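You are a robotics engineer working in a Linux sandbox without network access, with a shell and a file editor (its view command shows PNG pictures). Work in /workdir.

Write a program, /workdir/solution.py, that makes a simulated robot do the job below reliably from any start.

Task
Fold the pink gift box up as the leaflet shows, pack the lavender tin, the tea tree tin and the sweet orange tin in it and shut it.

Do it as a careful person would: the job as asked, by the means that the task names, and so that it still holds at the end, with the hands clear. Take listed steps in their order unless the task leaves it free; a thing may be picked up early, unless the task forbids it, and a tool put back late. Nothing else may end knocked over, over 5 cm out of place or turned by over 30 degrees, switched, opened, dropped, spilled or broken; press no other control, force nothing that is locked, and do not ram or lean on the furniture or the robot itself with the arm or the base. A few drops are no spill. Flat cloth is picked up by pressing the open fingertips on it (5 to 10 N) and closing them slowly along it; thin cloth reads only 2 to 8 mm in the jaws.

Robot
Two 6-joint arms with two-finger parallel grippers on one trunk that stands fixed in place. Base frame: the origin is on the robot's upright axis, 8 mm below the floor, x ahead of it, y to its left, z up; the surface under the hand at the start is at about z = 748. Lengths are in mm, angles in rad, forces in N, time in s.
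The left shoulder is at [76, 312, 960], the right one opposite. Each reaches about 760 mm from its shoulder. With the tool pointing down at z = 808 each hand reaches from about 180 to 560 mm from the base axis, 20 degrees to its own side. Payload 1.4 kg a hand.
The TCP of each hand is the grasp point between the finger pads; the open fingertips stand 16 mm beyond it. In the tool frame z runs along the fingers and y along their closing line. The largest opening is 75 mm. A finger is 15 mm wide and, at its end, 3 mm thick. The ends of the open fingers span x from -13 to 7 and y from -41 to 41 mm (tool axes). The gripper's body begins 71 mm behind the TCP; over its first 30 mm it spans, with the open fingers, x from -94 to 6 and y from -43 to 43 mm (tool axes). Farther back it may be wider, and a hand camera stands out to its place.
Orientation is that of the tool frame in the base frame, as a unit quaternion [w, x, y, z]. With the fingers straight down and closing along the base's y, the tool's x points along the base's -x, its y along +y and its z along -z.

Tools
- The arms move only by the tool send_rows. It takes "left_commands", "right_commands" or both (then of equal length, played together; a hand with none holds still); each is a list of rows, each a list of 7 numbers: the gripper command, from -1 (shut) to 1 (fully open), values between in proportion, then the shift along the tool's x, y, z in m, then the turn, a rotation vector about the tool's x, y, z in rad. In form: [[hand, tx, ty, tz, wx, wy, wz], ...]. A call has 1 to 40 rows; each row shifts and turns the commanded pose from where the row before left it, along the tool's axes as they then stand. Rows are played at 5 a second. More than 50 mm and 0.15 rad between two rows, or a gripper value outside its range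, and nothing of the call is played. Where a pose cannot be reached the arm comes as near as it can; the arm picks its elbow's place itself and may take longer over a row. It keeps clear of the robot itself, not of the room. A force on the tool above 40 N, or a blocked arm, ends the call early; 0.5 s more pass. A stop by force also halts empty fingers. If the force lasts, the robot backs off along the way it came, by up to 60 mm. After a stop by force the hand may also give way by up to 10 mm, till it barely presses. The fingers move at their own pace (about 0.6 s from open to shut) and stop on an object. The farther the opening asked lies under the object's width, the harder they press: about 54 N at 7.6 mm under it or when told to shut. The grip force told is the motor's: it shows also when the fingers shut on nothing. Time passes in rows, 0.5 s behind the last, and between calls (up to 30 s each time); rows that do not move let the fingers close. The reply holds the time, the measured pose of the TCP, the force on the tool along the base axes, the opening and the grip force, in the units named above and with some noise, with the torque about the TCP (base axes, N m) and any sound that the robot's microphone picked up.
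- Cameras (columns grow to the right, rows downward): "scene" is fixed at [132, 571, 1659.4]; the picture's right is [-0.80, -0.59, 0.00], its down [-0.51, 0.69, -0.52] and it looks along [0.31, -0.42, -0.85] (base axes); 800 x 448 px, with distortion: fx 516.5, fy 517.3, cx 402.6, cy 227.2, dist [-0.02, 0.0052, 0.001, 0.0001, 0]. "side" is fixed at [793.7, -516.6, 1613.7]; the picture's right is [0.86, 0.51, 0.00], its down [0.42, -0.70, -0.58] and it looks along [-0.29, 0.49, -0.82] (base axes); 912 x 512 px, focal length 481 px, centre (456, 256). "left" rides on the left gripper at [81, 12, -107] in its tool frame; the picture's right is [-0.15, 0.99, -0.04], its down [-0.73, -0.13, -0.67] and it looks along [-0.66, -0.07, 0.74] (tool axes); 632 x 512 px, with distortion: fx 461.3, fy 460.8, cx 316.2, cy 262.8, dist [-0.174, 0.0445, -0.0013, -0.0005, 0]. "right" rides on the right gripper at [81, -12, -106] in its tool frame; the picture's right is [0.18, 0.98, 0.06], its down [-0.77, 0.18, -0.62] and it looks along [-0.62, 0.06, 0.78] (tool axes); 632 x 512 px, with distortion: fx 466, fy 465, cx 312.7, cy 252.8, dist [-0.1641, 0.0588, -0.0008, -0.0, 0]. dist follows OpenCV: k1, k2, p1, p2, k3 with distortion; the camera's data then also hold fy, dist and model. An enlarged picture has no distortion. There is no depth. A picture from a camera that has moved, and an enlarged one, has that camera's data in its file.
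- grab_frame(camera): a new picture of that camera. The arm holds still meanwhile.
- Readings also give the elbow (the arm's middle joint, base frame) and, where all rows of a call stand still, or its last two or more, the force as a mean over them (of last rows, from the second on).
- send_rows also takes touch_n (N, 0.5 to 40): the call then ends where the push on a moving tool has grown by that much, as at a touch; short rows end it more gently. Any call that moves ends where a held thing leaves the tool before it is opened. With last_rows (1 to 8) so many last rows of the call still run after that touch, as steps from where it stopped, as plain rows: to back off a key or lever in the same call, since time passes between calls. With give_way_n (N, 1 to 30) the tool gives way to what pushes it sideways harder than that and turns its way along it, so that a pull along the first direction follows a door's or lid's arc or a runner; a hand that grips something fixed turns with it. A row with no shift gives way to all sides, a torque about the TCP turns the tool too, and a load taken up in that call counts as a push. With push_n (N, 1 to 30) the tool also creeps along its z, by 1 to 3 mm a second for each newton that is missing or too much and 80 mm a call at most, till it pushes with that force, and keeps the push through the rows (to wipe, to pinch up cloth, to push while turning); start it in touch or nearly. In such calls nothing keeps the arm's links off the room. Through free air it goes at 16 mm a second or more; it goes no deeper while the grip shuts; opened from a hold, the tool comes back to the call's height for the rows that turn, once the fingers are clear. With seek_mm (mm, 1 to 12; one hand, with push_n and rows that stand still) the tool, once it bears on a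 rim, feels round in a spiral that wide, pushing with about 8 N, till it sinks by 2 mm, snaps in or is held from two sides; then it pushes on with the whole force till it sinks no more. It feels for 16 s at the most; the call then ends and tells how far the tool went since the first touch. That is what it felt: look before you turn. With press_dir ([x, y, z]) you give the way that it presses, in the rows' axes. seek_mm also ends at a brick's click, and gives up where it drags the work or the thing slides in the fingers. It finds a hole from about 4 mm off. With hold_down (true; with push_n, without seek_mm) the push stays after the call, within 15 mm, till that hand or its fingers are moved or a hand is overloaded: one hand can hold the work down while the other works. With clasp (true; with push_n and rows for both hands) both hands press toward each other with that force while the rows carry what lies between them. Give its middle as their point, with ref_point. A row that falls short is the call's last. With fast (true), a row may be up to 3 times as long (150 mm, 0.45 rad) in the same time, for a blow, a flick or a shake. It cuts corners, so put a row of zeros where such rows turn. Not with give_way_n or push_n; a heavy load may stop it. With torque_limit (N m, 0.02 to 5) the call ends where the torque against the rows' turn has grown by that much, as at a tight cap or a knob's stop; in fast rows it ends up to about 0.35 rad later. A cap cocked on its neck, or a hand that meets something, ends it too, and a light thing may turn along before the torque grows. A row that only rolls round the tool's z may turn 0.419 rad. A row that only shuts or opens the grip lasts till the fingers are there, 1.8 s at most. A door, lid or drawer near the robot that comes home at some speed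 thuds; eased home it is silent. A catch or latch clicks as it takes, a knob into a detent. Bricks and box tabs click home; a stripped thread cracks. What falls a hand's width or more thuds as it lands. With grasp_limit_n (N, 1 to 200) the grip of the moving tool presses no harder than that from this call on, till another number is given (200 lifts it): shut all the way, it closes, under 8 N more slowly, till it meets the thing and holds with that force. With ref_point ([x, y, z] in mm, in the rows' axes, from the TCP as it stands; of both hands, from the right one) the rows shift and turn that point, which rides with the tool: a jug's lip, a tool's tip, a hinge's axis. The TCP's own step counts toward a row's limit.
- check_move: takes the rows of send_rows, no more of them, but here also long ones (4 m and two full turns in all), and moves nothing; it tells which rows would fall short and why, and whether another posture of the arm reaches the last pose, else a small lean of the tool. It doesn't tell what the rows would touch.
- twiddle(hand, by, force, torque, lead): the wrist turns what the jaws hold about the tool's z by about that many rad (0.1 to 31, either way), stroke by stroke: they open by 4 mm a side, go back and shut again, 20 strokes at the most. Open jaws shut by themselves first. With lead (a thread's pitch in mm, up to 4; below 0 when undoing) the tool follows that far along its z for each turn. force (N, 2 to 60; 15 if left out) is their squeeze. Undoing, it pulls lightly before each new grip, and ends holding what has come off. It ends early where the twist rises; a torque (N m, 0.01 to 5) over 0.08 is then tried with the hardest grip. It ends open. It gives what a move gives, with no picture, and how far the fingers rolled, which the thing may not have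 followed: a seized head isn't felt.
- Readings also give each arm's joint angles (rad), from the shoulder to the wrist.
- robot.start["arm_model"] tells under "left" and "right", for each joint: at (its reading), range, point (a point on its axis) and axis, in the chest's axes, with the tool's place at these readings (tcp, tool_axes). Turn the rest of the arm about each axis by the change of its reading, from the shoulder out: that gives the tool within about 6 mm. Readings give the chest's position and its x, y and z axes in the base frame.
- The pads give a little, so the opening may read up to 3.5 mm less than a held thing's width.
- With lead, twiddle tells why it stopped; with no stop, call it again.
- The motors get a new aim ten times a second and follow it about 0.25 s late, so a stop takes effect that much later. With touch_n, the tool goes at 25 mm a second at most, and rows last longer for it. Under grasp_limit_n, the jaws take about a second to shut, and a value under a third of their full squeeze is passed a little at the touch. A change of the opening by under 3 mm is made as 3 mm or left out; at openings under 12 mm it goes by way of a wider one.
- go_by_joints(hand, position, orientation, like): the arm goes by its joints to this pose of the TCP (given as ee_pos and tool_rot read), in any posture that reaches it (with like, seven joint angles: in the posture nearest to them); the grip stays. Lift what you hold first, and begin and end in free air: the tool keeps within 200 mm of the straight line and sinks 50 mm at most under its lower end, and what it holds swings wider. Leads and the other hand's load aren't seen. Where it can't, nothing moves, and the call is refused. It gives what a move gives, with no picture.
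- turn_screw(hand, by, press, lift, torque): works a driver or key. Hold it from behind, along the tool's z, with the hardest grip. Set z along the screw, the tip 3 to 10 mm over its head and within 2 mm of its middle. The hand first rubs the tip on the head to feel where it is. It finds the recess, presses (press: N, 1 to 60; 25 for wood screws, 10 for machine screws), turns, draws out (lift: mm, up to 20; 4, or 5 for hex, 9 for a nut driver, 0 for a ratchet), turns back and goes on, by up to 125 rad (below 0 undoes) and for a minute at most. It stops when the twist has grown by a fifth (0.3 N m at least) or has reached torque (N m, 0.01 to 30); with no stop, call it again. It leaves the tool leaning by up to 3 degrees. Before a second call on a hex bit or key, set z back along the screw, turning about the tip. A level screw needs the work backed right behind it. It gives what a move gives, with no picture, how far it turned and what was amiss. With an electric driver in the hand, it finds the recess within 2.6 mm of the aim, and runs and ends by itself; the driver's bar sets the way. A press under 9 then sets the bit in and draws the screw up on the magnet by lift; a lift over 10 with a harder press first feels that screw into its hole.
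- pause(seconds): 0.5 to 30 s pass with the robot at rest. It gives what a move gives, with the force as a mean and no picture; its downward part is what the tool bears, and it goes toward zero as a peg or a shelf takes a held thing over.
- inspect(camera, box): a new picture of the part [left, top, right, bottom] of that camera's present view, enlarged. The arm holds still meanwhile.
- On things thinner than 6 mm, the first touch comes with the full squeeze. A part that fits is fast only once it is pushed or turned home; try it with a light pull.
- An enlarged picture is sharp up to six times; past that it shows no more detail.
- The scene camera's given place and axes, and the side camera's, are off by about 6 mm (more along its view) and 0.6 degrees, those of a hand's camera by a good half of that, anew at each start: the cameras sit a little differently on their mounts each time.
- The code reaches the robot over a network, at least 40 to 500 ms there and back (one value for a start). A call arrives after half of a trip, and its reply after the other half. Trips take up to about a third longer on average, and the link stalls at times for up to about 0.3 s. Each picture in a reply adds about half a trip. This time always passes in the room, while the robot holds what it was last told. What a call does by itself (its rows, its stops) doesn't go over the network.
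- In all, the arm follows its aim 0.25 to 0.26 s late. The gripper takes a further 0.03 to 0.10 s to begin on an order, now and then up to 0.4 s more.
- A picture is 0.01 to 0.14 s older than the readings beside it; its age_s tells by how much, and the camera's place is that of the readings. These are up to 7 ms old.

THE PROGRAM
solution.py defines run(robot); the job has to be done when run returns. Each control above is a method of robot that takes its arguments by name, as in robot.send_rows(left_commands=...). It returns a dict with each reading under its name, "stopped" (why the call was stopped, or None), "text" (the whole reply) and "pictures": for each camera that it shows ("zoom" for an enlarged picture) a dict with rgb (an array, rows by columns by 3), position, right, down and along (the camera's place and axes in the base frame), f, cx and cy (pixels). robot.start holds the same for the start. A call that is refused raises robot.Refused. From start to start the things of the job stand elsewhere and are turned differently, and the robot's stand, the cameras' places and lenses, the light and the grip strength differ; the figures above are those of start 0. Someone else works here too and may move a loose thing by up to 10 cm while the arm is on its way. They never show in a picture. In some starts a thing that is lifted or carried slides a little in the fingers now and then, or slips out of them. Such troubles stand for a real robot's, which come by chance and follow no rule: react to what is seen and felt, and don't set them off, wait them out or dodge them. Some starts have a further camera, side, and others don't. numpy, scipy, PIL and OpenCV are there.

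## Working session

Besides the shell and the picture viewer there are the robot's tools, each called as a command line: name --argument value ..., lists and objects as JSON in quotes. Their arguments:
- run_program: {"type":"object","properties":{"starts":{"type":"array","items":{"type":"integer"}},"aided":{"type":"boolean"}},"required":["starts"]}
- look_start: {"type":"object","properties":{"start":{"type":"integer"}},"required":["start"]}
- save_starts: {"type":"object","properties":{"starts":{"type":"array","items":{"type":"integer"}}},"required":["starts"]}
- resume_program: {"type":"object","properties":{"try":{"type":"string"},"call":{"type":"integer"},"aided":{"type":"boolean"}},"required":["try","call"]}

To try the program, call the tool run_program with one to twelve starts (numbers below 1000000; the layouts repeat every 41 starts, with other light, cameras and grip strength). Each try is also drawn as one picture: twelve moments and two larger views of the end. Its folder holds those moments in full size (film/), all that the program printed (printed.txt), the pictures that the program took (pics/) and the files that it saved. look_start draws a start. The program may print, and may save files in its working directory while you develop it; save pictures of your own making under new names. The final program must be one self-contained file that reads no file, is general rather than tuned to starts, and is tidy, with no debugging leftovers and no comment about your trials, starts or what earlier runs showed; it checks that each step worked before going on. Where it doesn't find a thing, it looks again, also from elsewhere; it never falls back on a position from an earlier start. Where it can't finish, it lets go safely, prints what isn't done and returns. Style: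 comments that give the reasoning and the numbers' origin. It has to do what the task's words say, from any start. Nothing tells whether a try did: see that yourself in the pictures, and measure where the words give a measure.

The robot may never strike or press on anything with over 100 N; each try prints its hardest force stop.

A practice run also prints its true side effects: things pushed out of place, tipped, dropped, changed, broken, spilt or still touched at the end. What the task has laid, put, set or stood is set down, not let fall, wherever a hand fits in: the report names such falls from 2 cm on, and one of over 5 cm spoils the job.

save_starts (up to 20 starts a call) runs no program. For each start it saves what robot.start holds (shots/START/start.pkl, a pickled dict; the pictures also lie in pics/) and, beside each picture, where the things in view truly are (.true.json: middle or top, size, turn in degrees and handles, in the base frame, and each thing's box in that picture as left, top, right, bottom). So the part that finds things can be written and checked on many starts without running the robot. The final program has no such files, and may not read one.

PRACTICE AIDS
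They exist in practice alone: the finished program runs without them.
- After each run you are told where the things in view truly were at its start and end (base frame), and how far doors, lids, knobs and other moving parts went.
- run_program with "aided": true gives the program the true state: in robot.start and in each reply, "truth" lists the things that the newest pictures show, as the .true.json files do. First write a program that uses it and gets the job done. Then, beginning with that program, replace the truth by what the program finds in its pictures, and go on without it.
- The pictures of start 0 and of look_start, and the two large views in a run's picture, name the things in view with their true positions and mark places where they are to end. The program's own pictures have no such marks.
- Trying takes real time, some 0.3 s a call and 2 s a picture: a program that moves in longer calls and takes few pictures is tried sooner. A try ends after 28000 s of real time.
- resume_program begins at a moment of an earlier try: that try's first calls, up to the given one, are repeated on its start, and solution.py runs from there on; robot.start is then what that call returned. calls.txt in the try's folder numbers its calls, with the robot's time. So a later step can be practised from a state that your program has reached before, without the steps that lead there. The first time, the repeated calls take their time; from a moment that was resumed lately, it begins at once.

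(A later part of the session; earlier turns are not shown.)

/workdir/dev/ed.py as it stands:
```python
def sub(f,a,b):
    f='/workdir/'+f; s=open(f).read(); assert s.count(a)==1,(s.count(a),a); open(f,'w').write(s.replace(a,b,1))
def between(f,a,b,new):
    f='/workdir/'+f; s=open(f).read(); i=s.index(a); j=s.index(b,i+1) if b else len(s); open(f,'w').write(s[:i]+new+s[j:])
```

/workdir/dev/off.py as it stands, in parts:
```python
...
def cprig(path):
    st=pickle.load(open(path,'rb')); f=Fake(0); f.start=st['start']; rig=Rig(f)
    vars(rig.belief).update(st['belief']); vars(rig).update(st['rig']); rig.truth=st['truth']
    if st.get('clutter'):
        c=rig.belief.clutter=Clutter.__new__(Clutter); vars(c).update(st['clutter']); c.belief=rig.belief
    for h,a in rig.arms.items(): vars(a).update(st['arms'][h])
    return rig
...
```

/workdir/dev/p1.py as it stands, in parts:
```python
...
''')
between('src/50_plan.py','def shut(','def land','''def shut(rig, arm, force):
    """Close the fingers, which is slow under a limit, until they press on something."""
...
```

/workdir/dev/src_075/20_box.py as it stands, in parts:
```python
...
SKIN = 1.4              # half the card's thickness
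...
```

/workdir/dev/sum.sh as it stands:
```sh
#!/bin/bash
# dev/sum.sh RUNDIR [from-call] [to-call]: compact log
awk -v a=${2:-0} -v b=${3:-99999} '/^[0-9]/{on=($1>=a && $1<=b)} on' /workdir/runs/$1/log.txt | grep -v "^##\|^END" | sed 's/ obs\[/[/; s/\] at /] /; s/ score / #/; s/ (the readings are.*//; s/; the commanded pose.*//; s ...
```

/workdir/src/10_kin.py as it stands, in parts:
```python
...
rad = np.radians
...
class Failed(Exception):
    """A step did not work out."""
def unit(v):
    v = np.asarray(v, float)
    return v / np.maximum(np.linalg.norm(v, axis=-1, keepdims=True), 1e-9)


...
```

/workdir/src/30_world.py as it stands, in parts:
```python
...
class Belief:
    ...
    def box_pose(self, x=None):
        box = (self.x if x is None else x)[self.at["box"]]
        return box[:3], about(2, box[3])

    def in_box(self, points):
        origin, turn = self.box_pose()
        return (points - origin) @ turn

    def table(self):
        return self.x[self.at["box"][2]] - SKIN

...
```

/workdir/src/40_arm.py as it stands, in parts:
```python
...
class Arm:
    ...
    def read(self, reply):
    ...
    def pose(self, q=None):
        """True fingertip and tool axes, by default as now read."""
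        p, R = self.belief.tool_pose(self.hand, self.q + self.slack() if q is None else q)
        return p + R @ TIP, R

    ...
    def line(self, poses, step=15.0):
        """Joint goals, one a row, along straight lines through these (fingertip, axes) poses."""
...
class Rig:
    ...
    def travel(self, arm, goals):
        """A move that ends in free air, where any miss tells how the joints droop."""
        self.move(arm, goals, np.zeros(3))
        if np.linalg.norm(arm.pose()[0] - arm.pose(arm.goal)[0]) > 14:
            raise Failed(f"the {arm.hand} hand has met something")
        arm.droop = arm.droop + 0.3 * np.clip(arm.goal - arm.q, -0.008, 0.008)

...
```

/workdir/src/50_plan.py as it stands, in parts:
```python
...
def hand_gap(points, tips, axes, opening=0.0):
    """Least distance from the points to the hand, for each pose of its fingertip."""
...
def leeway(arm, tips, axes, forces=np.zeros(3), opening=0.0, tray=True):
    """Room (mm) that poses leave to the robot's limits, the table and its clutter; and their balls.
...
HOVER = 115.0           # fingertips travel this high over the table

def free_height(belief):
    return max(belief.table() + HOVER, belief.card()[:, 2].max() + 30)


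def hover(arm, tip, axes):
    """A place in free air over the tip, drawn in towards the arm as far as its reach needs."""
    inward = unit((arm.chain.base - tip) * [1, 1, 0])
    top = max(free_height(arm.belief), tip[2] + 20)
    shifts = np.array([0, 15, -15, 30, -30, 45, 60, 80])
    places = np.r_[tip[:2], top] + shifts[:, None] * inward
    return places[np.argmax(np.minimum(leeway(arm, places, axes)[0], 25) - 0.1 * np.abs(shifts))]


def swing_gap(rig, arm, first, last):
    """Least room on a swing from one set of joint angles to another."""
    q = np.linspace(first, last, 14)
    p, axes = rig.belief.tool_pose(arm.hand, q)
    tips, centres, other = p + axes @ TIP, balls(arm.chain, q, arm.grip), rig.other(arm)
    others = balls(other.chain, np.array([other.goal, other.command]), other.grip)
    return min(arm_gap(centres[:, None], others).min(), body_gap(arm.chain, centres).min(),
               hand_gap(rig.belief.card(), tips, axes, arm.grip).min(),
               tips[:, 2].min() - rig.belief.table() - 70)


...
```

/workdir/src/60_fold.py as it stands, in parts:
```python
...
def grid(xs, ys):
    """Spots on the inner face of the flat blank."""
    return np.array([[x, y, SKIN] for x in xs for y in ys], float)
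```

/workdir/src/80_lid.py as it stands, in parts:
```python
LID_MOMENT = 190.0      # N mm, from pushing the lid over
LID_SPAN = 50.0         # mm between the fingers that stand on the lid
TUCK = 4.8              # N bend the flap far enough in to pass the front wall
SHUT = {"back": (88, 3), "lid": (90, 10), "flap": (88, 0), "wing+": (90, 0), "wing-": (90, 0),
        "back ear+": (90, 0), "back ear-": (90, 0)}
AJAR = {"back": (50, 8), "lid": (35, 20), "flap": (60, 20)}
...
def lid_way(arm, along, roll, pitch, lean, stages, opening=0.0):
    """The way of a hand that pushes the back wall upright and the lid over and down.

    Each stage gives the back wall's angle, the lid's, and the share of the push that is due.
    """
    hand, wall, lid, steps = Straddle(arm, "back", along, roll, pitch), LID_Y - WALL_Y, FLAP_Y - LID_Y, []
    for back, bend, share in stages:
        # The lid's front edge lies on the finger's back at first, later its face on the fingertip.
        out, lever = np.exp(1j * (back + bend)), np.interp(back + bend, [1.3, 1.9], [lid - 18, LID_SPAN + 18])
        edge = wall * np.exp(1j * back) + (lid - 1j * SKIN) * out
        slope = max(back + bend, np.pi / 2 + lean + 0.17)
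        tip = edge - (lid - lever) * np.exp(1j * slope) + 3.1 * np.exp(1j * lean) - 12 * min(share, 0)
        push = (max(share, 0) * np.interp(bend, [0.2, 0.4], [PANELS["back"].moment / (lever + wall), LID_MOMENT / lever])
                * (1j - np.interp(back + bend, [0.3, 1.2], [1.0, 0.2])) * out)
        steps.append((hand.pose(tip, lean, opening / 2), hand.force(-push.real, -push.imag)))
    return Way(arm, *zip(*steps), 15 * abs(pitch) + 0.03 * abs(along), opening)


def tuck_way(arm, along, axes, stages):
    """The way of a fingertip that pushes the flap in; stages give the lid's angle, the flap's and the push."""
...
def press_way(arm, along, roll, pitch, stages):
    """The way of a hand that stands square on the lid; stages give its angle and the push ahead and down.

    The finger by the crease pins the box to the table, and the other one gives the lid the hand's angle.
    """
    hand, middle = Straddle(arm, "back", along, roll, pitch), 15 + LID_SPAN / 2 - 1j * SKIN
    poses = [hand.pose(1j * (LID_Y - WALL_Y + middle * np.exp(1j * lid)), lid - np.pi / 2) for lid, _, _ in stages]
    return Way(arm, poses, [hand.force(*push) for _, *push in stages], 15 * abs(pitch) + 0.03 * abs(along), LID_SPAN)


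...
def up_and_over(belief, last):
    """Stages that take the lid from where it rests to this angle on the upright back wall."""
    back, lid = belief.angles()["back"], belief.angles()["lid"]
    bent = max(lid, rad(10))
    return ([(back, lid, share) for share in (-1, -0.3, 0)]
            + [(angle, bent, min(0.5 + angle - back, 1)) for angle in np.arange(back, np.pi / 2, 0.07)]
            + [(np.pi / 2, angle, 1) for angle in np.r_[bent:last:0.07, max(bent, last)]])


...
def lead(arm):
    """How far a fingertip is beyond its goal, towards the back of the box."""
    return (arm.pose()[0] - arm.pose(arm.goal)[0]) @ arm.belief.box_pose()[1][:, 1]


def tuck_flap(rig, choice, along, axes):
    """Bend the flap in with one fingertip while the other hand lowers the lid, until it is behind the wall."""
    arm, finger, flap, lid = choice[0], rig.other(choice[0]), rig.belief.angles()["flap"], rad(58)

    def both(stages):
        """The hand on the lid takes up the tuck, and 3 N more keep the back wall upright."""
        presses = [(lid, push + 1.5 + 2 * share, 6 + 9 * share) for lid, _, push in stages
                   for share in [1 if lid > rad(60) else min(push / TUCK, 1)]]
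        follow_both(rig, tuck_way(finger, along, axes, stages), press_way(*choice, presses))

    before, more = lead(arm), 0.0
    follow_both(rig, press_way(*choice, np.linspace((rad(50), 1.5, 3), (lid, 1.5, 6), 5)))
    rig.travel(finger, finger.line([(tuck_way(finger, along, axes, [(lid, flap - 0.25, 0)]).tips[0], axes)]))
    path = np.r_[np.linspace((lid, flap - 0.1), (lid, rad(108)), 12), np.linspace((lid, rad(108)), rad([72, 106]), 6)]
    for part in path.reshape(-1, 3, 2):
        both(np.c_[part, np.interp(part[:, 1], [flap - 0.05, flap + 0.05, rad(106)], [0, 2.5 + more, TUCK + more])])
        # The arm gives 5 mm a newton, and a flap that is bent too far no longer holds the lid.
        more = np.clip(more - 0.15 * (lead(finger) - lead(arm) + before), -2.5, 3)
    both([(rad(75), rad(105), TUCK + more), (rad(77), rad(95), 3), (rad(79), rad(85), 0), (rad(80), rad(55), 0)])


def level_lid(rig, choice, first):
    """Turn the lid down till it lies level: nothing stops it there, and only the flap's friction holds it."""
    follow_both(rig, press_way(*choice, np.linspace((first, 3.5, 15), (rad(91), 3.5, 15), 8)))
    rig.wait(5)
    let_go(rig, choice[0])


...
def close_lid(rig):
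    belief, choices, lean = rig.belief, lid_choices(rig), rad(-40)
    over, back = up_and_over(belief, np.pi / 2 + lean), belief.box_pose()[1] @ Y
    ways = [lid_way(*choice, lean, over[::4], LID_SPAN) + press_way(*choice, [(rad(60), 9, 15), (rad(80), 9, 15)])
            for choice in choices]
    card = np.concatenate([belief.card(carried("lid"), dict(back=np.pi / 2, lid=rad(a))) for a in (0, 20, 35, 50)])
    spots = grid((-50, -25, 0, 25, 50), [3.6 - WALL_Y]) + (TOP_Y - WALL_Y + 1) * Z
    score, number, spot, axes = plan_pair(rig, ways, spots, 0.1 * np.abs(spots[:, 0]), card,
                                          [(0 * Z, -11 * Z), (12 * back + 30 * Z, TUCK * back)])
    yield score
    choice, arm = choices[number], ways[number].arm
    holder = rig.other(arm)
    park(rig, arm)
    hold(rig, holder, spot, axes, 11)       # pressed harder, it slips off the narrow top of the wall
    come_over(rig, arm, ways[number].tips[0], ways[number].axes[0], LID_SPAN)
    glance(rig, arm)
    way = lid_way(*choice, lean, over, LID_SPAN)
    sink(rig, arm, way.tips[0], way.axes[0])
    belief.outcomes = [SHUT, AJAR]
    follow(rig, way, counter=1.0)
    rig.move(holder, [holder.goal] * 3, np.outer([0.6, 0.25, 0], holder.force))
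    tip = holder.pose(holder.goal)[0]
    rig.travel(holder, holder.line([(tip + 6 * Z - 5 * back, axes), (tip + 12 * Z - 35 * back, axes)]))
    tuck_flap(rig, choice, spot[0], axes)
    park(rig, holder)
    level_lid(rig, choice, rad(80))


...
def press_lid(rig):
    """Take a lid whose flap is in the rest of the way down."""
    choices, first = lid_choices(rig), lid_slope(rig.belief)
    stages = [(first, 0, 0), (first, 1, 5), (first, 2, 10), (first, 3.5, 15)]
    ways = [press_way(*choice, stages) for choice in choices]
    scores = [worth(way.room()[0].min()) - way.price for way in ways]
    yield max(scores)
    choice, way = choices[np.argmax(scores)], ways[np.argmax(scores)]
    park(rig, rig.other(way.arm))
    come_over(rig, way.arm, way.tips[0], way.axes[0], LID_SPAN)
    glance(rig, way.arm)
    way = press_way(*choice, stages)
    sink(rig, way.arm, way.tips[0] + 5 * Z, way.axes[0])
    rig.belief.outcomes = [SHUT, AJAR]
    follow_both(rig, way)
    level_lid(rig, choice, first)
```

```bash
cd /workdir && for s in 53 2; do echo "== $s"; dev/sum.sh 098_start$s | grep -A12 -m1 CLOSE_LID | cut -c1-330; done; cat src/40_arm.py
```

```text
== 53
1438 CLOSE_LID #20 [11] 388,-101,179 front=85/89 back=56/51^91 lid=43/47^87 flap=33^95
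1505 CLOSE_LID #21 TROUBLE the left hand has met something [ 'close_lid', 'tuck_flap', 'travel'] [15] 388,-97,182 front=90 back=51^85 lid=47^72 flap=37/33 be-=93/87
1561 CLOSE_LID #14 TROUBLE the right hand has met something [ 'close_lid', 'come_over', 'swing_to', 'travel'] [6] 389,-98,182
1591 CLOSE_LID #14 TROUBLE the right hand has met something [ 'close_lid', 'come_over', 'swing_to', 'travel'] [6] 389,-98,182 flap=33 be-=90/87
1621 CLOSE_LID #13 TROUBLE the right hand has met something [ 'close_lid', 'come_over', 'swing_to', 'travel'] [6] 389,-99,182
1651 CLOSE_LID #12 TROUBLE the right hand has met something [ 'close_lid', 'come_over', 'swing_to', 'travel'] [6] 389,-98,182 TROUBLE the lid does not stay shut ['work', 'f', 'shut_box'] [4] 389,-99,182
1689 CLOSE_LID #12 TROUBLE the right hand has met something [ 'close_lid', 'come_over', 'swing_to', 'travel'] [8] 389,-98,182
1721 CLOSE_LID #11 TROUBLE the right hand has met something [ 'close_lid', 'come_over', 'swing_to', 'travel'] [8] 389,-98,182
1755 CARRY 385,-135,178 #25 [8] 387,-134,178 front=87/89
1780 CLOSE_LID #13 TROUBLE the right hand has met something [ 'close_lid', 'come_over', 'swing_to', 'travel'] [8] 387,-135,178 back=53/50 lid=45/47
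1814 CLOSE_LID #13 TROUBLE the right hand has met something [ 'close_lid', 'come_over', 'swing_to', 'travel'] [8] 386,-135,178 be+=93/88
1848 CLOSE_LID #12 TROUBLE the right hand has met something [ 'close_lid', 'come_over', 'swing_to', 'travel'] [8] 387,-135,178
1882 CLOSE_LID #11 TROUBLE the right hand has met something [ 'close_lid', 'come_over', 'swing_to', 'travel'] [8] 387,-135,178 TROUBLE the lid does not stay shut ['work', 'f', 'shut_box'] [4] 387,-135,178 lid=42/47
== 2
1216 CLOSE_LID #15 [11] 370,-120,176 front=85/89 back=57/52^91 lid=48/52^88 flap=22/24^92
1281 CLOSE_LID #16 TROUBLE the left hand cannot reach along its way [ 'close_lid', 'line'] [15] 371,-110,176 front=96/89 back=43/52^88 lid=61/52^64 flap=27/25 be+=91/87 w+=88
1333 CLOSE_LID #14 TROUBLE the left hand has met something [ 'close_lid', 'tuck_flap', 'travel'] [13] 373,-97,182 back=52^91 lid=46/52^71 flap=38/24 be+=87
1387 CLOSE_LID #11 [48] 750,109,273 front=171/89 top=75/90 inner=113/89 back=19/52^87 lid=52/55^92 flap=64/-6 s+=37/92 s-=113/92 fe+=3/90 fe-=-37/90 be+=98/88 be-=24/88^ TROUBLE the box does not look as it should ['work', 'f', 'shut_box', 'attempt', 'attempt', 'observe', 'observe'] [53] 415,193,215 front=130/89 inner=139/89 back


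# ---------------------------------------------------------------------------
# Moving the arms
# ---------------------------------------------------------------------------

STIFFNESS = np.array([80, 80, 80, 10, 10, 10]) * 1e3    # N mm per rad, from pressing on the table
STICTION = np.array([4, 14, 9, 8, 9, 7]) * 1e-3         # rad that each joint trails its command
FLEX = 0.085            # the gears give by this share of what the motors do, unseen by the readings
MOST_LAG = 178.0        # mm; a tool that lags its command by about 200 counts as blocked
FULL_OPENING = 75.0
EMPTY = 1.6             # shut fingers read up to 1.2 mm, and 2.2 or more with the card between them


def quaternion(R):
    vector = rotvec(R)
    angle = np.linalg.norm(vector)
    return [float(v) for v in np.r_[np.cos(angle / 2), np.sin(angle / 2) * unit(vector)]]


class Arm:
    """One arm: its readings, the pose last commanded, and paths turned into rows."""

    def __init__(self, belief, hand, start):
        self.belief, self.hand, self.chain = belief, hand, belief.chains[hand]
        self.read(start)
        self.command = self.q.copy()        # joints of the commanded pose
        self.goal = self.q.copy()           # joints that this command is meant to give
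        self.heading = np.zeros(6)          # which way each joint last moved, -1 to 1
        self.droop = np.zeros(6)            # what each joint has been found to fall short by
        self.force = np.zeros(3)            # what the fingertip is told to press with
        self.bearing = 0.0                  # where between the fingers, along the tool's y
        self.grip = FULL_OPENING
        self.adrift = True                  # the robot's commanded pose may differ from ours
        self.aim = self.q.copy()            # the last goal that was tried for
        self.shunned = []                   # such goals at which the present step has failed
        picture = start["pictures"][hand]
        p, R = self.chain.forward(self.q)
        axes = np.array([picture[key] for key in ("right", "down", "along")]).T
        self.mount = R.T @ (picture["position"] - p), R.T @ axes
        fit_fingers(View(belief, hand, picture, self), self.opening)

    def read(self, reply):
        q = self.chain.from_reading(reply[self.hand + "_joint angles"])
        # The angles are rounded to 1 mrad, the position more finely: let it correct them.
        J = self.chain.tip_jacobian(q)
        miss = reply[self.hand + "_ee_pos"] - self.chain.forward(q)[0]
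        self.q = q + J @ np.linalg.solve(J.T @ J + 1e4 * np.eye(3), miss)
        self.opening = reply[self.hand + "_opening"]
        self.squeeze = reply[self.hand + "_grasp_force"]
        self.felt = np.array(reply[self.hand + "_force"], float)  # DEV

    def give(self, q, force):
        """How far the motors lag their command while the fingertip presses with that force."""
        J = self.chain.tip_jacobian(q + self.belief.joint_error(self.hand, q, self.belief.x), self.bearing)
        return (J @ np.asarray(force, float)[..., None])[..., 0] / STIFFNESS

    def slack(self):
        """True less read angles from the load, and from 0.15 degrees of play in the first gear."""
        return self.heading * [-0.0026, 0, 0, 0, 0, 0] - FLEX * self.give(self.q, self.force)

    def pose(self, q=None):
        """True fingertip and tool axes, by default as now read."""
        p, R = self.belief.tool_pose(self.hand, self.q + self.slack() if q is None else q)
        return p + R @ TIP, R

    def loaded(self, q, force):
        """The command under which the fingertip, held at joints q, presses with that force."""
        give = (1 + FLEX) * self.give(q, force)
        lag = np.linalg.norm(self.chain.forward(q + give)[0] - self.chain.forward(q)[0], axis=-1, keepdims=True)
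        return q + give * MOST_LAG / np.maximum(lag, MOST_LAG)

    def joints(self, tips, axes):
        return self.belief.joints_for(self.hand, np.asarray(tips, float), np.asarray(axes))

    def rest(self):
        """Joint angles that fold the arm away to its own side, with the hand high up."""
        return np.array([0.35 * np.sign(self.chain.base[1]), 0.0, 1.75, 1.25, 0.0, 0.0])

    def line(self, poses, step=15.0):
        """Joint goals, one a row, along straight lines through these (fingertip, axes) poses."""
        tips, axes = [], []
        tip, R = self.pose(self.goal)
        for next_tip, next_R in poses:
            turn = rotvec(next_R @ R.T)
            count = int(np.ceil(max(np.linalg.norm(next_tip - tip), 170 * np.linalg.norm(turn), 0.1) / step))
            for share in np.arange(1, count + 1) / count:
                tips.append(tip + share * (next_tip - tip))
                axes.append(rot(share * turn) @ R)
            tip, R = next_tip, next_R
        goals, room = self.joints(tips, axes)
        if room.min() < -0.02:
            raise Failed(f"the {self.hand} hand cannot reach along its way")
        return goals

    def swing(self, goal):
        """Joint goals straight to the given one, eased at both ends."""
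        coarse = self.chain.forward(np.linspace(self.goal, goal, 9))
        length = max(np.linalg.norm(np.diff(coarse[0], axis=0), axis=1).sum() / 26,
                     sum(np.linalg.norm(rotvec(b @ a.T)) for a, b in zip(coarse[1], coarse[1][1:])) / 0.085)
        share = np.linspace(0, 1, int(length) + 3)[1:, None]
        return self.goal + share ** 2 * (3 - 2 * share) * (goal - self.goal)

    def rows(self, goal, force, grip):
        """Rows that lead the soft joints to the goal, ahead by their friction and load."""
        self.heading = np.clip(self.heading + (goal - self.goal) / 0.003, -1, 1)
        self.aim, self.goal, self.force, self.grip = goal, goal, force, float(np.clip(grip, 0, FULL_OPENING))
        command = self.loaded(goal, force) + STICTION * self.heading + self.droop
        return self.rows_to(np.clip(command, self.chain.low + 0.03, self.chain.high - 0.03))

    def steps(self, goals, forces=None, grips=None):
        """(joint goal, fingertip force, opening) for each row; the last two stay if not given."""
        return list(zip(goals, np.broadcast_to(self.force if forces is None else forces, (len(goals), 3)),
                        np.broadcast_to(self.grip if grips is None else grips, len(goals))))

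    def relax(self):
        """After a stop the robot counts its rows from about where the arm has got to."""
        self.command, self.goal, self.force = self.q.copy(), self.q.copy(), np.zeros(3)
        self.adrift = True

    def rows_to(self, command):
        (p, next_p), (R, next_R) = self.chain.forward(np.array([self.command, command]))
        shift, turn = R.T @ (next_p - p), rotvec(R.T @ next_R)
        if np.linalg.norm(shift) > 48 or np.linalg.norm(turn) > 0.145:      # a row's limits
            return self.rows_to((self.command + command) / 2) + self.rows_to(command)
        self.command = command
        return [[2 * self.grip / FULL_OPENING - 1, *map(float, shift / 1000), *map(float, turn)]]


class Rig:
    """Both arms and the cameras, with the belief that they feed."""

    def __init__(self, robot):
        self.robot = robot
        self.belief = Belief(robot.start)
        self.arms = {hand: Arm(self.belief, hand, robot.start) for hand in HANDS}
        self.left, self.right = self.arms["left"], self.arms["right"]
        self.clicked = False                # the microphone has heard the front's tabs go home
        self.set_down = set()               # the tins that were still in the fingers where they were let go

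    def other(self, arm):
        return self.left if arm is self.right else self.right

    def take(self, reply):
        for arm in self.arms.values():
            arm.read(reply)
            if reply["stopped"]:
                arm.relax()
        self.clicked |= bool(re.search("heard:.*click", reply["text"]))

    def wait(self, seconds):
        reply = self.robot.pause(seconds=seconds)
        self.take(reply)
        if reply["stopped"]:
            raise Failed(reply["stopped"])

    def play(self, steps, slips=10, **options):
        """Run the steps of one arm, or equally many of both at once."""
        done, count = 0, min(map(len, steps.values()))
        while done < count:
            before = {arm: dict(vars(arm)) for arm in steps}
            rows, reached = {arm.hand + "_commands": [] for arm in steps}, []
            while done < count and len(reached) < 33:   # a step may take several of the 40 rows
                parts = [arm.rows(*steps[arm][done]) for arm in steps]
                done += 1
                reached += [done] * max(map(len, parts))
                for own, part in zip(rows.values(), parts):
                    own += part + [part[-1][:1] + [0.0] * 6] * (len(reached) - len(own) - len(part))
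            # A row that falls short would shift all later ones, so none may.
            verdict = self.robot.check_move(**rows)["text"]
            short = re.search(r"would fall short\D*(\d+)", verdict)
            if short:
                for arm, state in before.items():
                    vars(arm).update(state, aim=steps[arm][reached[:int(short[1])][-1] - 1][0])
                raise Failed(verdict)
            reply = self.robot.send_rows(**rows, **options)
            self.take(reply)
            if reply["stopped"] or "out of reach" in reply["text"]:
                for arm in steps:
                    arm.relax()
                # Card that comes off one finger in the course of a fold ends a call too.
                slip = re.search(r"stopped in row (\d+).*left the tool", reply["text"])
                if not (slip and slips):
                    raise Failed(reply["stopped"] or "an arm fell short")
                done = min(reached[:int(slip[1])][-1], count - 1)
                slips -= 1

    def anchor(self, arm):
        """Rows are relative, so tell the robot outright which pose they are to count from."""
        p, R = arm.chain.forward(arm.q)
        with contextlib.suppress(self.robot.Refused):       # too close to the other arm just now
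            reply = self.robot.go_by_joints(hand=arm.hand, position=[float(v) for v in p], orientation=quaternion(R))
            arm.relax()
            self.take(reply)
            arm.adrift = False

    def move(self, arm, goals, forces=None, grips=None, **options):
        self.play({arm: arm.steps(goals, forces, grips)}, **options)

    def travel(self, arm, goals):
        """A move that ends in free air, where any miss tells how the joints droop."""
        self.move(arm, goals, np.zeros(3))
        if np.linalg.norm(arm.pose()[0] - arm.pose(arm.goal)[0]) > 14:
            raise Failed(f"the {arm.hand} hand has met something")
        arm.droop = arm.droop + 0.3 * np.clip(arm.goal - arm.q, -0.008, 0.008)

    def view(self, camera, box=None):
        """A new picture, or an enlarged part of one, with the arms blanked out."""
        if box is None:
            picture = self.robot.grab_frame(camera=camera)["pictures"][camera]
        else:
            picture = self.robot.inspect(camera=camera, box=box)["pictures"]["zoom"]
        view = View(self.belief, camera, picture, self.arms.get(camera))
        for arm in self.arms.values():
            if arm.hand != camera:
                view.hide(balls(arm.chain, arm.q, arm.opening), RADII)
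        return view
```

```bash
cd /workdir/dev && cat > t50.py <<'E'
from off import *
d='/workdir/runs/098_start53'
print(open(d+'/cps.txt').read().split('\n')[-16:-8])
rig=cprig(d+'/cp_1561.pkl'); b=rig.belief
for n,name,h,goal,q,head,force,cmd in pickle.load(open(d+'/moves.pkl','rb')):
    if 1561<n<1591 and h=='right':
        a=rig.arms[h]; a.q,a.heading,a.force=q,head,force
        print(n,name,b.in_box(a.pose()[0]).round(),b.in_box(a.pose(goal)[0]).round(),np.round(goal,2).tolist(),np.round(q-goal,2).tolist())
print(a.chain.low.round(2).tolist(),a.chain.high.round(2).tolist())
E
python3 t50.py; sed -n 1,127p ../src/10_kin.py | sed -n 55,127p
```

```text
['1394 1394', '1438 1438', '1505 1505', '1561 1561', '1591 1591', '1621 1621', '1651 1651', '1689 1689']
1563 swing_to [ 83. 294. 229.] [ 83. 294. 231.] [-0.35, 0.0, 1.75, 1.25, 0.0, 0.0] [-0.0, 0.01, -0.01, 0.01, -0.0, 0.0]
1576 swing_to [ 80. 139. 194.] [101. 134. 208.] [-0.1, 0.39, 1.64, 1.62, -0.58, -0.36] [-0.0, 0.0, -0.0, -0.11, 0.0, 0.0]
1578 lift_off [ 79. 140. 192.] [ 80. 139. 194.] [-0.11, 0.4, 1.64, 1.51, -0.58, -0.35] [-0.0, 0.01, -0.0, -0.0, -0.0, -0.0]
1580 lift_off [ 79. 140. 191.] [ 80. 139. 194.] [-0.11, 0.4, 1.64, 1.51, -0.58, -0.35] [0.0, 0.01, -0.0, -0.0, 0.0, -0.0]
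1588 swing_to [  9.  59. 307.] [ 10.  58. 307.] [0.0, 0.11, 1.61, 1.34, -0.63, 1.64] [-0.0, 0.0, -0.0, -0.0, -0.0, -0.0]
[-2.58, -1.54, 0.44, -1.54, -1.54, -2.06] [3.02, 2.06, 3.05, 1.54, 1.54, 2.06]
# Kinematics
# ---------------------------------------------------------------------------

MOVING_JOINTS = [0, 1, 3, 4, 5, 6]      # the third of the seven readings is a fixed joint
TIP = np.array([0.0, 0.0, 16.0])        # middle of the shut fingers' flat end, tool frame


class Chain:
    """Closed-form kinematics of one arm, with lengths from robot.start["arm_model"].

    Joint vectors are (azimuth, shoulder, elbow, wrist pitch, wrist swing, roll), with
    the left arm's mirrored signs undone. Everything works on arrays of them.
    """

    def __init__(self, start, hand):
        model = start["arm_model"][hand]
        at, limits, point, axis = (np.array(model[key], float)[MOVING_JOINTS]
                                   for key in ("at", "range", "point", "axis"))
        mirror = np.sign(axis[0, 2])
        self.sign = np.array([mirror, 1, 1, 1, mirror, mirror])
        self.zero = np.array([0, 0, 0, 0, np.pi / 2, 0])
        self.low, self.high = np.sort((limits.T - self.zero) * self.sign, axis=0)
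        self.base = np.r_[point[0, :2], point[1, 2]] + start["chest position"]
        self.shoulder = np.linalg.norm((point[1] - point[0])[:2])
        self.upper, self.fore = np.linalg.norm(np.diff(point[1:4], axis=0), axis=1)
        fore = point[3] - point[2]
        self.crank = np.arctan2(fore @ np.cross(axis[1], Z), fore[2]) - at[1] - at[2]
        self.low[2] = 0.2 - self.crank      # keep clear of the stretched elbow
        wrist = point[4] + axis[4] * ((point[3] - point[4]) @ axis[4])
        self.wrist = np.linalg.norm(wrist - point[3])
        self.tool = np.array(model["tool_axes"]) @ (model["tcp"] - wrist)

    def from_reading(self, angles):
        return (np.array(angles)[MOVING_JOINTS] - self.zero) * self.sign

    def links(self, q):
        """Shoulder, elbow, wrist pitch joint and wrist centre."""
        azimuth = q[..., :1]
        slope = np.cumsum(q[..., 1:4], axis=-1) + [0, self.crank, 0]
        slope = np.concatenate([np.full_like(azimuth, np.pi / 2), slope], axis=-1)
        length = np.array([self.shoulder, self.upper, self.fore, self.wrist])
        out = np.cumsum(length * np.sin(slope), axis=-1)
        up = np.cumsum(length * np.cos(slope), axis=-1)
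        return self.base + np.stack([out * np.cos(azimuth), out * np.sin(azimuth), up], axis=-1)

    def forward(self, q):
        R = (about(2, q[..., 0]) @ about(1, q[..., 1:4].sum(-1))
             @ about(0, q[..., 4]) @ about(2, q[..., 5]))
        return self.links(q)[..., 3, :] + R @ self.tool, R

    def inverse(self, p, R):
        """Joints for TCP poses, and the room (rad) to the nearest limit; below 0: unreachable."""
        w = p - R @ self.tool - self.base
        azimuth = np.arctan2(w[..., 1], w[..., 0])
        M = about(2, -azimuth) @ R
        pitch = np.arctan2(M[..., 0, 2], M[..., 2, 2]) % (2 * np.pi)
        swing = -np.arcsin(np.clip(M[..., 1, 2], -1, 1))
        roll = np.arctan2(M[..., 1, 0], M[..., 1, 1])
        out = np.hypot(w[..., 0], w[..., 1]) - self.shoulder - self.wrist * np.sin(pitch)
        up = w[..., 2] - self.wrist * np.cos(pitch)
        cos = (out ** 2 + up ** 2 - self.upper ** 2 - self.fore ** 2) / (2 * self.upper * self.fore)
        bend = np.arccos(np.clip(cos, -1, 1))
        shoulder = np.arctan2(out, up) - np.arctan2(self.fore * np.sin(bend),
                                                    self.upper + self.fore * np.cos(bend))
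        elbow = bend - self.crank
        q = np.stack([azimuth, shoulder, elbow, pitch - shoulder - elbow, swing, roll], axis=-1)
        return q, np.minimum(q - self.low, self.high - q).min(-1)

    def tip_jacobian(self, q, aside=0.0):
        """How a fingertip, that far along the tool's y, moves (mm) per rad of each joint: 6 x 3."""
        p, R = self.forward(q[..., None, :] + 1e-5 * np.r_[np.zeros((1, 6)), np.eye(6)])
        tips = p + R @ (TIP + aside * Y)
        return (tips[..., 1:, :] - tips[..., :1, :]) / 1e-5
```

```bash
cd /workdir && dev/sum.sh 098_start10 | grep -A8 -m1 LIFT_BACK | cut -c1-250; for r in runs/09[58]_start*; do echo -n "$r: "; dev/sum.sh $(basename $r) | grep -E "LIFT_BACK|RAISE_BACK" | head -3 | sed -E 's/^[0-9]+ //; s/\[[0-9]+\] [0-9,-]+//' | cut -c1-75 | tr '\n' '|'; echo; done
```

```text
974 LIFT_BACK #24 [13] 375,-138,167 back=15^24
1026 CARRY 385,-135,178 #25 [4] 388,-133,178
1045 RAISE_BACK #10 TROUBLE the right hand has met something [ 'raise_back', 'sink', 'travel'] [6] 389,-118,178 back=9/7 lid=-3/-1
1078 RAISE_BACK #10 [13] 389,-116,177 flap=65/26
1124 RAISE_BACK #11 [13] 389,-117,177 flap=60/26
1170 RAISE_BACK #10 [13] 389,-118,178 flap=45/25 TROUBLE 4 tries did not do it ['work', 'f', 'fold_back', 'achieve'] [4] 388,-119,178 flap=43/25
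1224 LIFT_BACK #28 TROUBLE the right fingers have closed on nothing [ 'lift_back', 'shut'] [13] 389,-119,178 flap=28/25
1270 LIFT_BACK #28 TROUBLE the right fingers have closed on nothing [ 'lift_back', 'shut'] [22] 389,-119,178 back=6 flap=25
1325 LIFT_BACK #26 TROUBLE the right fingers have closed on nothing [ 'lift_back', 'shut'] [13] 390,-118,178
runs/095_start10: LIFT_BACK #23  back=14^24|RAISE_BACK #10  back=43|
runs/095_start11: LIFT_BACK #21  back=16^24|RAISE_BACK #10  back=42/44|
runs/095_start15: LIFT_BACK #25  back=14^23|RAISE_BACK #11  back=44|
runs/095_start16: LIFT_BACK #22  back=14^23|RAISE_BACK #9  back=43|
runs/095_start17: 
runs/095_start41: 
runs/095_start46: LIFT_BACK #23  back=14^24|RAISE_BACK #10  back=43|
runs/095_start53: 
runs/095_start59: LIFT_BACK #24  back=14^24|RAISE_BACK #10  back=42|
runs/095_start6: LIFT_BACK #23  back=14^24|RAISE_BACK #9  back=43|
runs/095_start7: 
runs/095_start8: LIFT_BACK #24  back=14^24|RAISE_BACK #10  back=43|
runs/098_start10: LIFT_BACK #24  back=15^24|RAISE_BACK #10 TROUBLE the right hand has met something [ 'raise_back', 'si|RAISE_BACK #10  flap=65/26|
runs/098_start17: 
runs/098_start19: LIFT_BACK #24  back=15^24|RAISE_BACK #11  back=43|
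runs/098_start2: LIFT_BACK #19  back=14^24|RAISE_BACK #9  back=43 [4] 377,-124,175|
runs/098_start3: LIFT_BACK #24  back=14^23|RAISE_BACK #10  back=43|
runs/098_start4: LIFT_BACK #22  back=14^24|RAISE_BACK #9  back=43|
runs/098_start41: LIFT_BACK #23  back=15^24|RAISE_BACK #10  back=42 lid=3/1|
runs/098_start42: LIFT_BACK #23  back=14^24|RAISE_BACK #9  back=44 [4] 368,-135,174|
runs/098_start48: LIFT_BACK #23  back=15^25|RAISE_BACK #10  back=42|
runs/098_start53: LIFT_BACK #20  back=15^23|RAISE_BACK #10  back=43|
runs/098_start6: LIFT_BACK #23  back=14^24|RAISE_BACK #10  back=43|
runs/098_start9: 
```

```bash
cd /workdir/dev && for r in 095_start46 095_start59 095_start8 095_start11 095_start15 095_start16 098_start6 098_start48 098_start19 098_start42; do python3 tucks.py $r 2>&1 | sed -n '1p;2p;5p;7p' | cut -c1-90 | tr '\n' '|'; echo; done; sed -n 1,60p ../src/60_fold.py
```

```text
095_start46|   R rear 53,55 lean -32/-32 F -1.5,-6 73 90 57|   L -50,83 e2 R rear 52,55 lean -31/-32 F -6.8,-13 99 90 61|  left z [-0.3   0.72 -0.63] x [0.56 0.66 0.5 ]|
095_start59|   R rear 56,54 lean -31/-32 F -1.5,-6 70 90 58|   L -48,83 e1 R rear 56,53 lean -31/-32 F -7.2,-13 102 90 61|   L -45,67 e1 R rear 55,53 lean -25/-26 F -8.1,-15 119 91 64|
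095_start8|   R rear 54,54 lean -32/-32 F -1.5,-6 58 72 90|   L -49,85 e4 R rear 54,55 lean -31/-32 F -6.8,-13 59 102 90|   L -45,68 e0 R rear 53,54 lean -25/-26 F -7.5,-15 64 120 90|
095_start11|   R rear 53,56 lean -32/-32 F -1.5,-6 58 74 90|   L -50,83 e3 R rear 51,55 lean -31/-32 F -6.7,-13 63 101 90|   L -46,69 e2 R rear 51,55 lean -26/-26 F -7.7,-15 64 118 90|
095_start15|   R rear 54,55 lean -32/-32 F -1.5,-6 72 90 58|   L -48,90 e2 R rear 53,55 lean -31/-32 F -6.6,-13 100 90 64|   L -45,78 e6 R rear 52,54 lean -25/-26 F -7.6,-15 113 90 67|
095_start16|   R rear 53,54 lean -32/-32 F -1.5,-6 74 90 58|   L -48,84 e3 R rear 53,54 lean -31/-32 F -6.1,-12 105 90 58|   L -47,67 e-1 R rear 52,53 lean -26/-26 F -6.7,-15 117 90 64|
098_start6|   R rear 54,54 lean -32/-32 F -1.5,-6 90 74 58|   L -47,83 e1 R rear 54,54 lean -31/-32 F -7.0,-13 90 104 61|   L -44,67 e1 R rear 53,54 lean -26/-26 F -8.0,-15 91 119 64|
098_start48|   R rear 53,56 lean -32/-32 F -1.5,-6 90 58 72|   L -49,85 e4 R rear 53,56 lean -31/-32 F -7.2,-14 90 60 99|   L -46,70 e3 R rear 52,55 lean -26/-26 F -7.6,-15 90 64 115|
098_start19|   R rear 56,53 lean -31/-32 F -1.5,-6 72 90 58|   L -47,84 e2 R rear 55,54 lean -31/-32 F -7.1,-13 105 90 60|   L -45,66 e-0 R rear 55,53 lean -25/-26 F -8.0,-15 119 91 64|
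098_start42|   R rear 52,54 lean -32/-32 F -1.5,-6 90 73 57|   L -49,85 e4 R rear 52,54 lean -31/-32 F -6.9,-13 90 108 59|   L -43,68 e2 R rear 50,52 lean -26/-26 F -7.8,-15 90 130 63|


# ---------------------------------------------------------------------------
# Folding a panel up from the table with one hand
#
# The card springs back to 0.58 of a fold's angle beyond the first 15 degrees. A panel that is
# to stand upright by itself therefore has to be folded right over and pressed flat.
# ---------------------------------------------------------------------------

PRESS = 24.0            # N; with a friction of 0.5, finger and table then each bear 12 N sideways
LEVEL = rad(-2)         # the lean at which one open finger is on the card, the other on the table
LEAN = rad(40)          # leaning farther, the inner fingertip digs into the card


def sprung(angle):
    return 0.64 * (angle - rad(12))


class Straddle:
    """Hand poses with one finger on either side of a crease that lies on the table.

    Places are complex numbers: outward from the crease, and up. A positive lean tips the hand
    inward, `pitch` tips it along the crease, and `roll` is the side that its camera is on.
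    """

    def __init__(self, arm, name, along, roll, pitch=0.0):
        self.arm, self.name, self.panel = arm, name, PANELS[name]
        self.origin = self.panel.pivot + along * np.abs(self.panel.axis)
        self.upright = rot(self.panel.outward * pitch) @ frame(-Z, roll * self.panel.axis)
        self.outer = self.upright[:, 1] @ self.panel.outward    # the outer finger's side in the tool
        outline = self.panel.outline.astype(np.float32)
        self.depth = max(depth for depth in np.arange(38, 51, 0.25) if cv2.pointPolygonTest(
            outline, tuple((self.origin + depth * self.panel.outward)[:2]), False) >= 0)

    def edge(self, angles=None):
        R, t = panel_poses({**self.arm.belief.angles(), **(angles or {})})[self.name]
        edge = R @ (self.origin + self.depth * self.panel.outward) + t - self.origin
        return edge @ self.panel.outward + 1j * edge[2]

    def force(self, inward, down):
        return -inward * self.arm.belief.box_pose()[1] @ self.panel.outward - down * Z

    def pose(self, place, lean, aside=0.0):
        """The middle between the fingertips lies `aside` from the place, towards the outer one."""
        origin, turn = self.arm.belief.box_pose()
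        axes = turn @ rot(self.panel.axis * lean) @ self.upright
        point = self.origin + place.real * self.panel.outward + place.imag * Z
        corner = 7 * np.clip(5 * self.upright[2, 0], -1, 1)     # a pitched finger touches with this
        return origin + turn @ point + axes @ [-corner, self.outer * aside, 0], axes

    def heeled(self, lean, opening):
        """The pose with the inner fingertip on its spot."""
        return self.pose(SKIN * 1j - self.heel, lean, opening / 2)

    def stroke(self, leans):
        """Poses that turn about the inner fingertip while the outer pad carries the edge."""
        edge = self.edge()
        heel = self.heel = min(FULL_OPENING - 5 - edge.real, self.depth - 2.5)
        poses = [self.heeled(LEVEL, FULL_OPENING)]
        for lean in leans:
```

```bash
cd /workdir && cat > dev/p99.py <<'E'
from ed import *
f='src/80_lid.py'
sub(f,'''LID_SPAN = 50.0         # mm between the fingers that stand on the lid
''','''LID_SPAN = 50.0         # mm between the fingers that stand on the lid
PIN = 13.0              # N with which the rear one of them pins the box to the table
PIN_LEVER = 10.5        # mm from the crease; any farther out, and that force alone would drive the lid down
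''')
sub(f,"[lid - 18, LID_SPAN + 18])","[lid - 18, PIN_LEVER + LID_SPAN + 3])")
sub(f,'''        out, lever = np.exp(1j * (back + bend)), np.interp(''','''        out = np.exp(1j * (back + bend))
        lever = np.interp(''')
sub(f,"15 + LID_SPAN / 2 - 1j * SKIN","PIN_LEVER + LID_SPAN / 2 - 1j * SKIN")
sub(f,"for share in (-1, -0.3, 0)]","for share in (-2.3, -1.2, -0.4, 0)]")
sub(f,"and the share of the push that is due.\n","and the share of the push that is due;\n    below zero, the hand stands off by 12 mm a unit.\n")
sub(f,"6 + 9 * share) for","6 + (PIN - 6) * share) for")
between(f,"    rig.travel(finger, finger.line([(tuck_way(","def level_lid",'''    start = tuck_way(finger, along, axes, [(lid, flap - 0.25, 0)]).tips[0]
    rig.travel(finger, finger.line([(start - 25 * rig.belief.box_pose()[1] @ Y, axes), (start, axes)]))
    path = np.r_[np.linspace((lid, flap - 0.1), (lid, rad(108)), 12), np.linspace((lid, rad(108)), rad([72, 106]), 6)]
    for part in path.reshape(-1, 3, 2):
        both(np.c_[part, np.interp(part[:, 1], [flap - 0.05, flap + 0.05, rad(106)], [0, 2.5 + more, TUCK + more])])
        if finger.pose()[0][2] > finger.pose(finger.goal)[0][2] + 10:
            both(np.linspace((*part[-1], TUCK), (rad(50), flap - 0.3, 0), 6))
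            raise Failed("the flap stands on the front wall")       # pressing on would unfold it
        # The arm gives 5 mm a newton, and a flap that is bent too far no longer holds the lid.
        more = np.clip(more - 0.15 * (lead(finger) - lead(arm) + before), -2.5, 3)
    both([(rad(75), rad(105), TUCK + more), (rad(77), rad(95), 3), (rad(79), rad(85), 0), (rad(80), rad(55), 0)])


''')
sub(f,"np.linspace((first, 3.5, 15), (rad(91), 3.5, 15), 8)","np.linspace((first, 3.5, PIN), (rad(91), 3.5, PIN), 8)")
sub(f,"[(rad(60), 9, 15), (rad(80), 9, 15)]","[(rad(60), 9, PIN), (rad(80), 9, PIN)]")
sub(f,"(first, 3.5, 15)]","(first, 3.5, PIN)]")
f='src/50_plan.py'
between(f,"def free_height","def swing_gap",'''def hover(arm, tip, axes):
    """A place in free air over the tip: above all the card, or else as near to that as the arm reaches."""
    card, inward = arm.belief.card(), unit((arm.chain.base - tip) * [1, 1, 0])
    lowest = max(arm.belief.table() + HOVER, tip[2] + 20)
    highest = max(card[:, 2].max() + 30, lowest)
    shifts, heights = grid((0, 15, -15, 30, -30, 45, 60, 80), np.unique(np.linspace(lowest, highest, 4))).T[:2]
    places = tip + np.outer(shifts, inward) + np.outer(heights - tip[2], Z)
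    room = np.minimum(leeway(arm, places, axes)[0], hand_gap(card, places, axes, arm.grip))
    return places[np.argmax(np.minimum(room, 25) - 0.1 * np.abs(shifts) + 0.2 * heights)]


''')
E
cat dev/ed.py; cd dev && python3 p99.py; cd ..; grep -n "free_height\|def grid" src/*.py; grep -n -A4 "def grid" src/*.py; sed -n '/^def tuck_flap/,/^def lid_choices/p' src/80_lid.py; cat src/55_look.py
```

```text
def sub(f,a,b):
    f='/workdir/'+f; s=open(f).read(); assert s.count(a)==1,(s.count(a),a); open(f,'w').write(s.replace(a,b,1))
def between(f,a,b,new):
    f='/workdir/'+f; s=open(f).read(); i=s.index(a); j=s.index(b,i+1) if b else len(s); open(f,'w').write(s[:i]+new+s[j:])
src/55_look.py:81:                   tips[:, 2] - free_height(rig.belief)], axis=0)
src/60_fold.py:133:def grid(xs, ys):
src/60_fold.py:133:def grid(xs, ys):
src/60_fold.py-134-    """Spots on the inner face of the flat blank."""
src/60_fold.py-135-    return np.array([[x, y, SKIN] for x in xs for y in ys], float)
def tuck_flap(rig, choice, along, axes):
    """Bend the flap in with one fingertip while the other hand lowers the lid, until it is behind the wall."""
    arm, finger, flap, lid = choice[0], rig.other(choice[0]), rig.belief.angles()["flap"], rad(58)

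    def both(stages):
        """The hand on the lid takes up the tuck, and 3 N more keep the back wall upright."""
        presses = [(lid, push + 1.5 + 2 * share, 6 + (PIN - 6) * share) for lid, _, push in stages
                   for share in [1 if lid > rad(60) else min(push / TUCK, 1)]]
        follow_both(rig, tuck_way(finger, along, axes, stages), press_way(*choice, presses))

    before, more = lead(arm), 0.0
    follow_both(rig, press_way(*choice, np.linspace((rad(50), 1.5, 3), (lid, 1.5, 6), 5)))
    start = tuck_way(finger, along, axes, [(lid, flap - 0.25, 0)]).tips[0]
    rig.travel(finger, finger.line([(start - 25 * rig.belief.box_pose()[1] @ Y, axes), (start, axes)]))
    path = np.r_[np.linspace((lid, flap - 0.1), (lid, rad(108)), 12), np.linspace((lid, rad(108)), rad([72, 106]), 6)]
    for part in path.reshape(-1, 3, 2):
        both(np.c_[part, np.interp(part[:, 1], [flap - 0.05, flap + 0.05, rad(106)], [0, 2.5 + more, TUCK + more])])
        if finger.pose()[0][2] > finger.pose(finger.goal)[0][2] + 10:
            both(np.linspace((*part[-1], TUCK), (rad(50), flap - 0.3, 0), 6))
            raise Failed("the flap stands on the front wall")       # pressing on would unfold it
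        # The arm gives 5 mm a newton, and a flap that is bent too far no longer holds the lid.
        more = np.clip(more - 0.15 * (lead(finger) - lead(arm) + before), -2.5, 3)
    both([(rad(75), rad(105), TUCK + more), (rad(77), rad(95), 3), (rad(79), rad(85), 0), (rad(80), rad(55), 0)])


def level_lid(rig, choice, first):
    """Turn the lid down till it lies level: nothing stops it there, and only the flap's friction holds it."""
    follow_both(rig, press_way(*choice, np.linspace((first, 3.5, PIN), (rad(91), 3.5, PIN), 8)))
    rig.wait(5)
    let_go(rig, choice[0])


def lid_choices(rig):


# ---------------------------------------------------------------------------
# Looking
# ---------------------------------------------------------------------------

def find_box(view):
    """Search a whole picture for the box, folded as it is believed to be, and note its place."""
    belief, cell, half = view.belief, 7, 46
    pink, valid = view.from_above(view.pink, cell)
    if valid.sum() < 500:
        return False
    valid = valid.astype(np.float32)
    pink = np.clip(pink, *np.percentile(pink[valid > 0], [20, 97])).astype(np.float32) * valid
    ray, poses, best = belief.box_pose()[0] - view.pose()[0], panel_poses(belief.angles()), (0, None)
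    for yaw in rad(np.arange(0, 360, 4)):
        shape = np.zeros((2 * half + 1,) * 2, np.float32)
        for name, (R, t) in poses.items():
            corners = (PANELS[name].outline @ R[:, :2].T + t) @ about(2, yaw).T
            corners = (corners - np.outer(corners[:, 2], ray / ray[2]))[:, 1::-1] / cell + half
            cv2.fillPoly(shape, [np.round(corners).astype(np.int32)], 1)
        # The correlation of the box's outline with pinkness, over the cells in view around it.
        around = cv2.dilate(shape, np.ones((9, 9)))
        inner, whole, inner_sum, whole_sum, squares = (
            cv2.filter2D(image, -1, kernel, borderType=cv2.BORDER_CONSTANT) for image, kernel in
            ((valid, shape), (valid + 1e-4, around), (pink, shape), (pink, around), (pink ** 2, around)))
        spread = (inner - inner ** 2 / whole + 30) * (squares - whole_sum ** 2 / whole + 3)
        score = (inner_sum - inner * whole_sum / whole) / np.sqrt(np.maximum(spread, 1))
        if score.max() > best[0]:
            best = score.max(), np.r_[CORNER + cell * np.array(np.unravel_index(score.argmax(), score.shape)), yaw]
    if best[0] < 0.6:
        return False
    before, index = belief.snapshot(), np.r_[view.index, belief.at["box"]]
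    belief.reset(belief.at["box"][[0, 1, 3]], best[1], [200, 200, 1])

    def in_camera(x):
        """The search gives the place only relative to this camera, whose own is uncertain."""
        (position, axes), (origin, turn) = view.pose(x), belief.box_pose(x)
        ray = axes @ aim
        miss = origin - position - ray * (origin - position)[2] / ray[2]
        return np.r_[miss[:2], axes @ heading @ turn[:, 1]]

    position, axes = view.pose()
    aim, heading = (belief.box_pose()[0] - position) @ axes, belief.box_pose()[1][:, 0] @ axes
    belief.update(index, belief.jacobian(in_camera, belief.x, index), np.zeros(3), [5, 5, 0.04])
    if not recognise([view]):
        belief.restore(before)
        return False
    return True


def glance(rig, arm):
    """Look at the box from where the hand is, just before that goes down to it."""
    belief, view = rig.belief, rig.view(arm.hand)
    before = belief.snapshot()
    agreed = fit_box(view)
    found = edges_found(view, belief.x)
    if len(found) > 40 and max(agreed, found.sum()) < 0.45 * len(found):
        belief.restore(before)
        raise Failed("the box is not as it was")


def close_up(rig, target):
    """The fixed camera's enlarged picture of 200 mm around the target."""
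    view = View(rig.belief, "scene", rig.robot.start["pictures"]["scene"])
    size = np.array(view.rgb.shape[1::-1])
    half = size * min(0.5, 200 * view.focal[1] / np.linalg.norm(target - view.position) / size[1])
    middle = np.clip(view.pixels(target), half, size - half)
    return rig.view("scene", [int(v) for v in np.r_[middle - half, middle + half]])


def look_at(rig, arm, target, distance, shun=()):
    """Take a picture of the target from above, or aslant in a posture unlike the shunned ones."""
    position, lens = arm.mount
    turns = orientations(110, 16, 0.75)
    axes, farther = np.tile(turns, (3, 1, 1)), np.repeat([0, 0.15, 0.35], len(turns))
    rays = axes @ lens @ unit([0, -0.18, 1])        # the fingers hide the picture's lower half
    tips = target - distance * (1 + farther[:, None]) * rays + axes @ (TIP - position)
    (q, _), (room, centres), other = arm.joints(tips, axes), leeway(arm, tips, axes), rig.other(arm)
    room = np.min([room, arm_gap(centres[:, 0], balls(other.chain, other.goal, other.grip)) - 20,
                   tips[:, 2] - free_height(rig.belief)], axis=0)
    price = np.arccos(np.clip(-rays[:, 2], -1, 1)) + 0.1 * np.linalg.norm(q - arm.goal, axis=1)
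    if len(shun):
        price = 5 * np.maximum(price, 0.9) - np.linalg.norm((q[:, None] - shun) * [1, 1, 1, 1, 1, 0.5], axis=2).min(1)
    rise(rig, arm)
    arm.grip = 0.0
    swing_to(rig, arm, q[np.argmax(worth(room) - 25 * price - 90 * farther)])
    return rig.view(arm.hand)


def sweep(rig):
    """Pictures of the table within reach, one after the other; the first four cover most of it."""
    for x, y in ((400, 80), (420, 320), (420, -200), (420, -420), (560, 160), (540, 400), (300, 200),
                 (560, -80), (300, -20), (340, 480), (540, -380), (320, -560)):
        arm = rig.left if y > -50 else rig.right
        park(rig, rig.other(arm))
        yield look_at(rig, arm, np.array([x, y, rig.belief.table()]), 400)


def search_box(rig):
    """Find the box with the fixed camera, or else by looking over the table with the hands."""
    for arm in rig.arms.values():
        park(rig, arm)
    if not (find_box(rig.view("scene")) or any(map(find_box, sweep(rig)))):
        raise Failed("the box is nowhere to be seen")


def observe(rig):
    """Look the box over until its place and all its creases are known."""
    belief, postures = rig.belief, []
    for attempt in range(5):
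        unsure = [name for name, spread in belief.spreads().items()
                  if spread > LOOSE or any(name in outcome for outcome in belief.outcomes[1:])]
        target = sum(card.min(0) + card.max(0) for card in (belief.card(), belief.card(unsure or NAMES))) / 4
        arm = min(rig.arms.values(), key=lambda arm: np.linalg.norm(arm.chain.base - target))
        park(rig, rig.other(arm))
        views = []
        for _ in range(2 if unsure else 1):     # a panel that is seen edge-on hardly shows
            views.append(look_at(rig, arm, target, 370, shun=postures))
            postures.append(arm.goal)
        views.append(close_up(rig, target))
        if not recognise(views):
            belief.doubt(belief.folded(), 15)
            if not any(map(find_box, views)):
                search_box(rig)
        elif attempt > 0 or max(belief.spreads().values()) < LOOSE:
            for name, spread in belief.spreads().items():
                if spread > LOOSE:          # hidden from all sides
                    belief.expect(name, belief.angles()[name], 3)
            if rig.set_down:
                belief.tins.update(find_tins(views[0]))
            return
    raise Failed("the box does not look as it should")


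def survey(rig):
    """Learn both arms' errors from pictures of the flat blank, whose shape is known, and map the table."""
    belief, views = rig.belief, []
    for arm in rig.arms.values():
        rig.anchor(arm)
        arm.grip = 0.0
    search_box(rig)
    views.append(rig.view("scene"))
    for arm in (rig.right, rig.left):
        park(rig, rig.other(arm))
        postures = []
        for distance in (400, 330, 300, 280, 280):
            views.append(look_at(rig, arm, belief.on_panel("floor", 30 * Y), distance, shun=postures))
            postures.append(arm.goal)
            if not recognise(views[-1:]):
                find_box(views[-1])
    for number, view in enumerate(sweep(rig)):
        views.append(view)
        belief.tins.update(find_tins(view))
        if number >= 3 and len(belief.tins) == len(TIN_RINGS):
            break
    if not belief.tins:
        raise Failed("the tins are nowhere to be seen")
    belief.clutter = Clutter(views, belief.tins.values())
```

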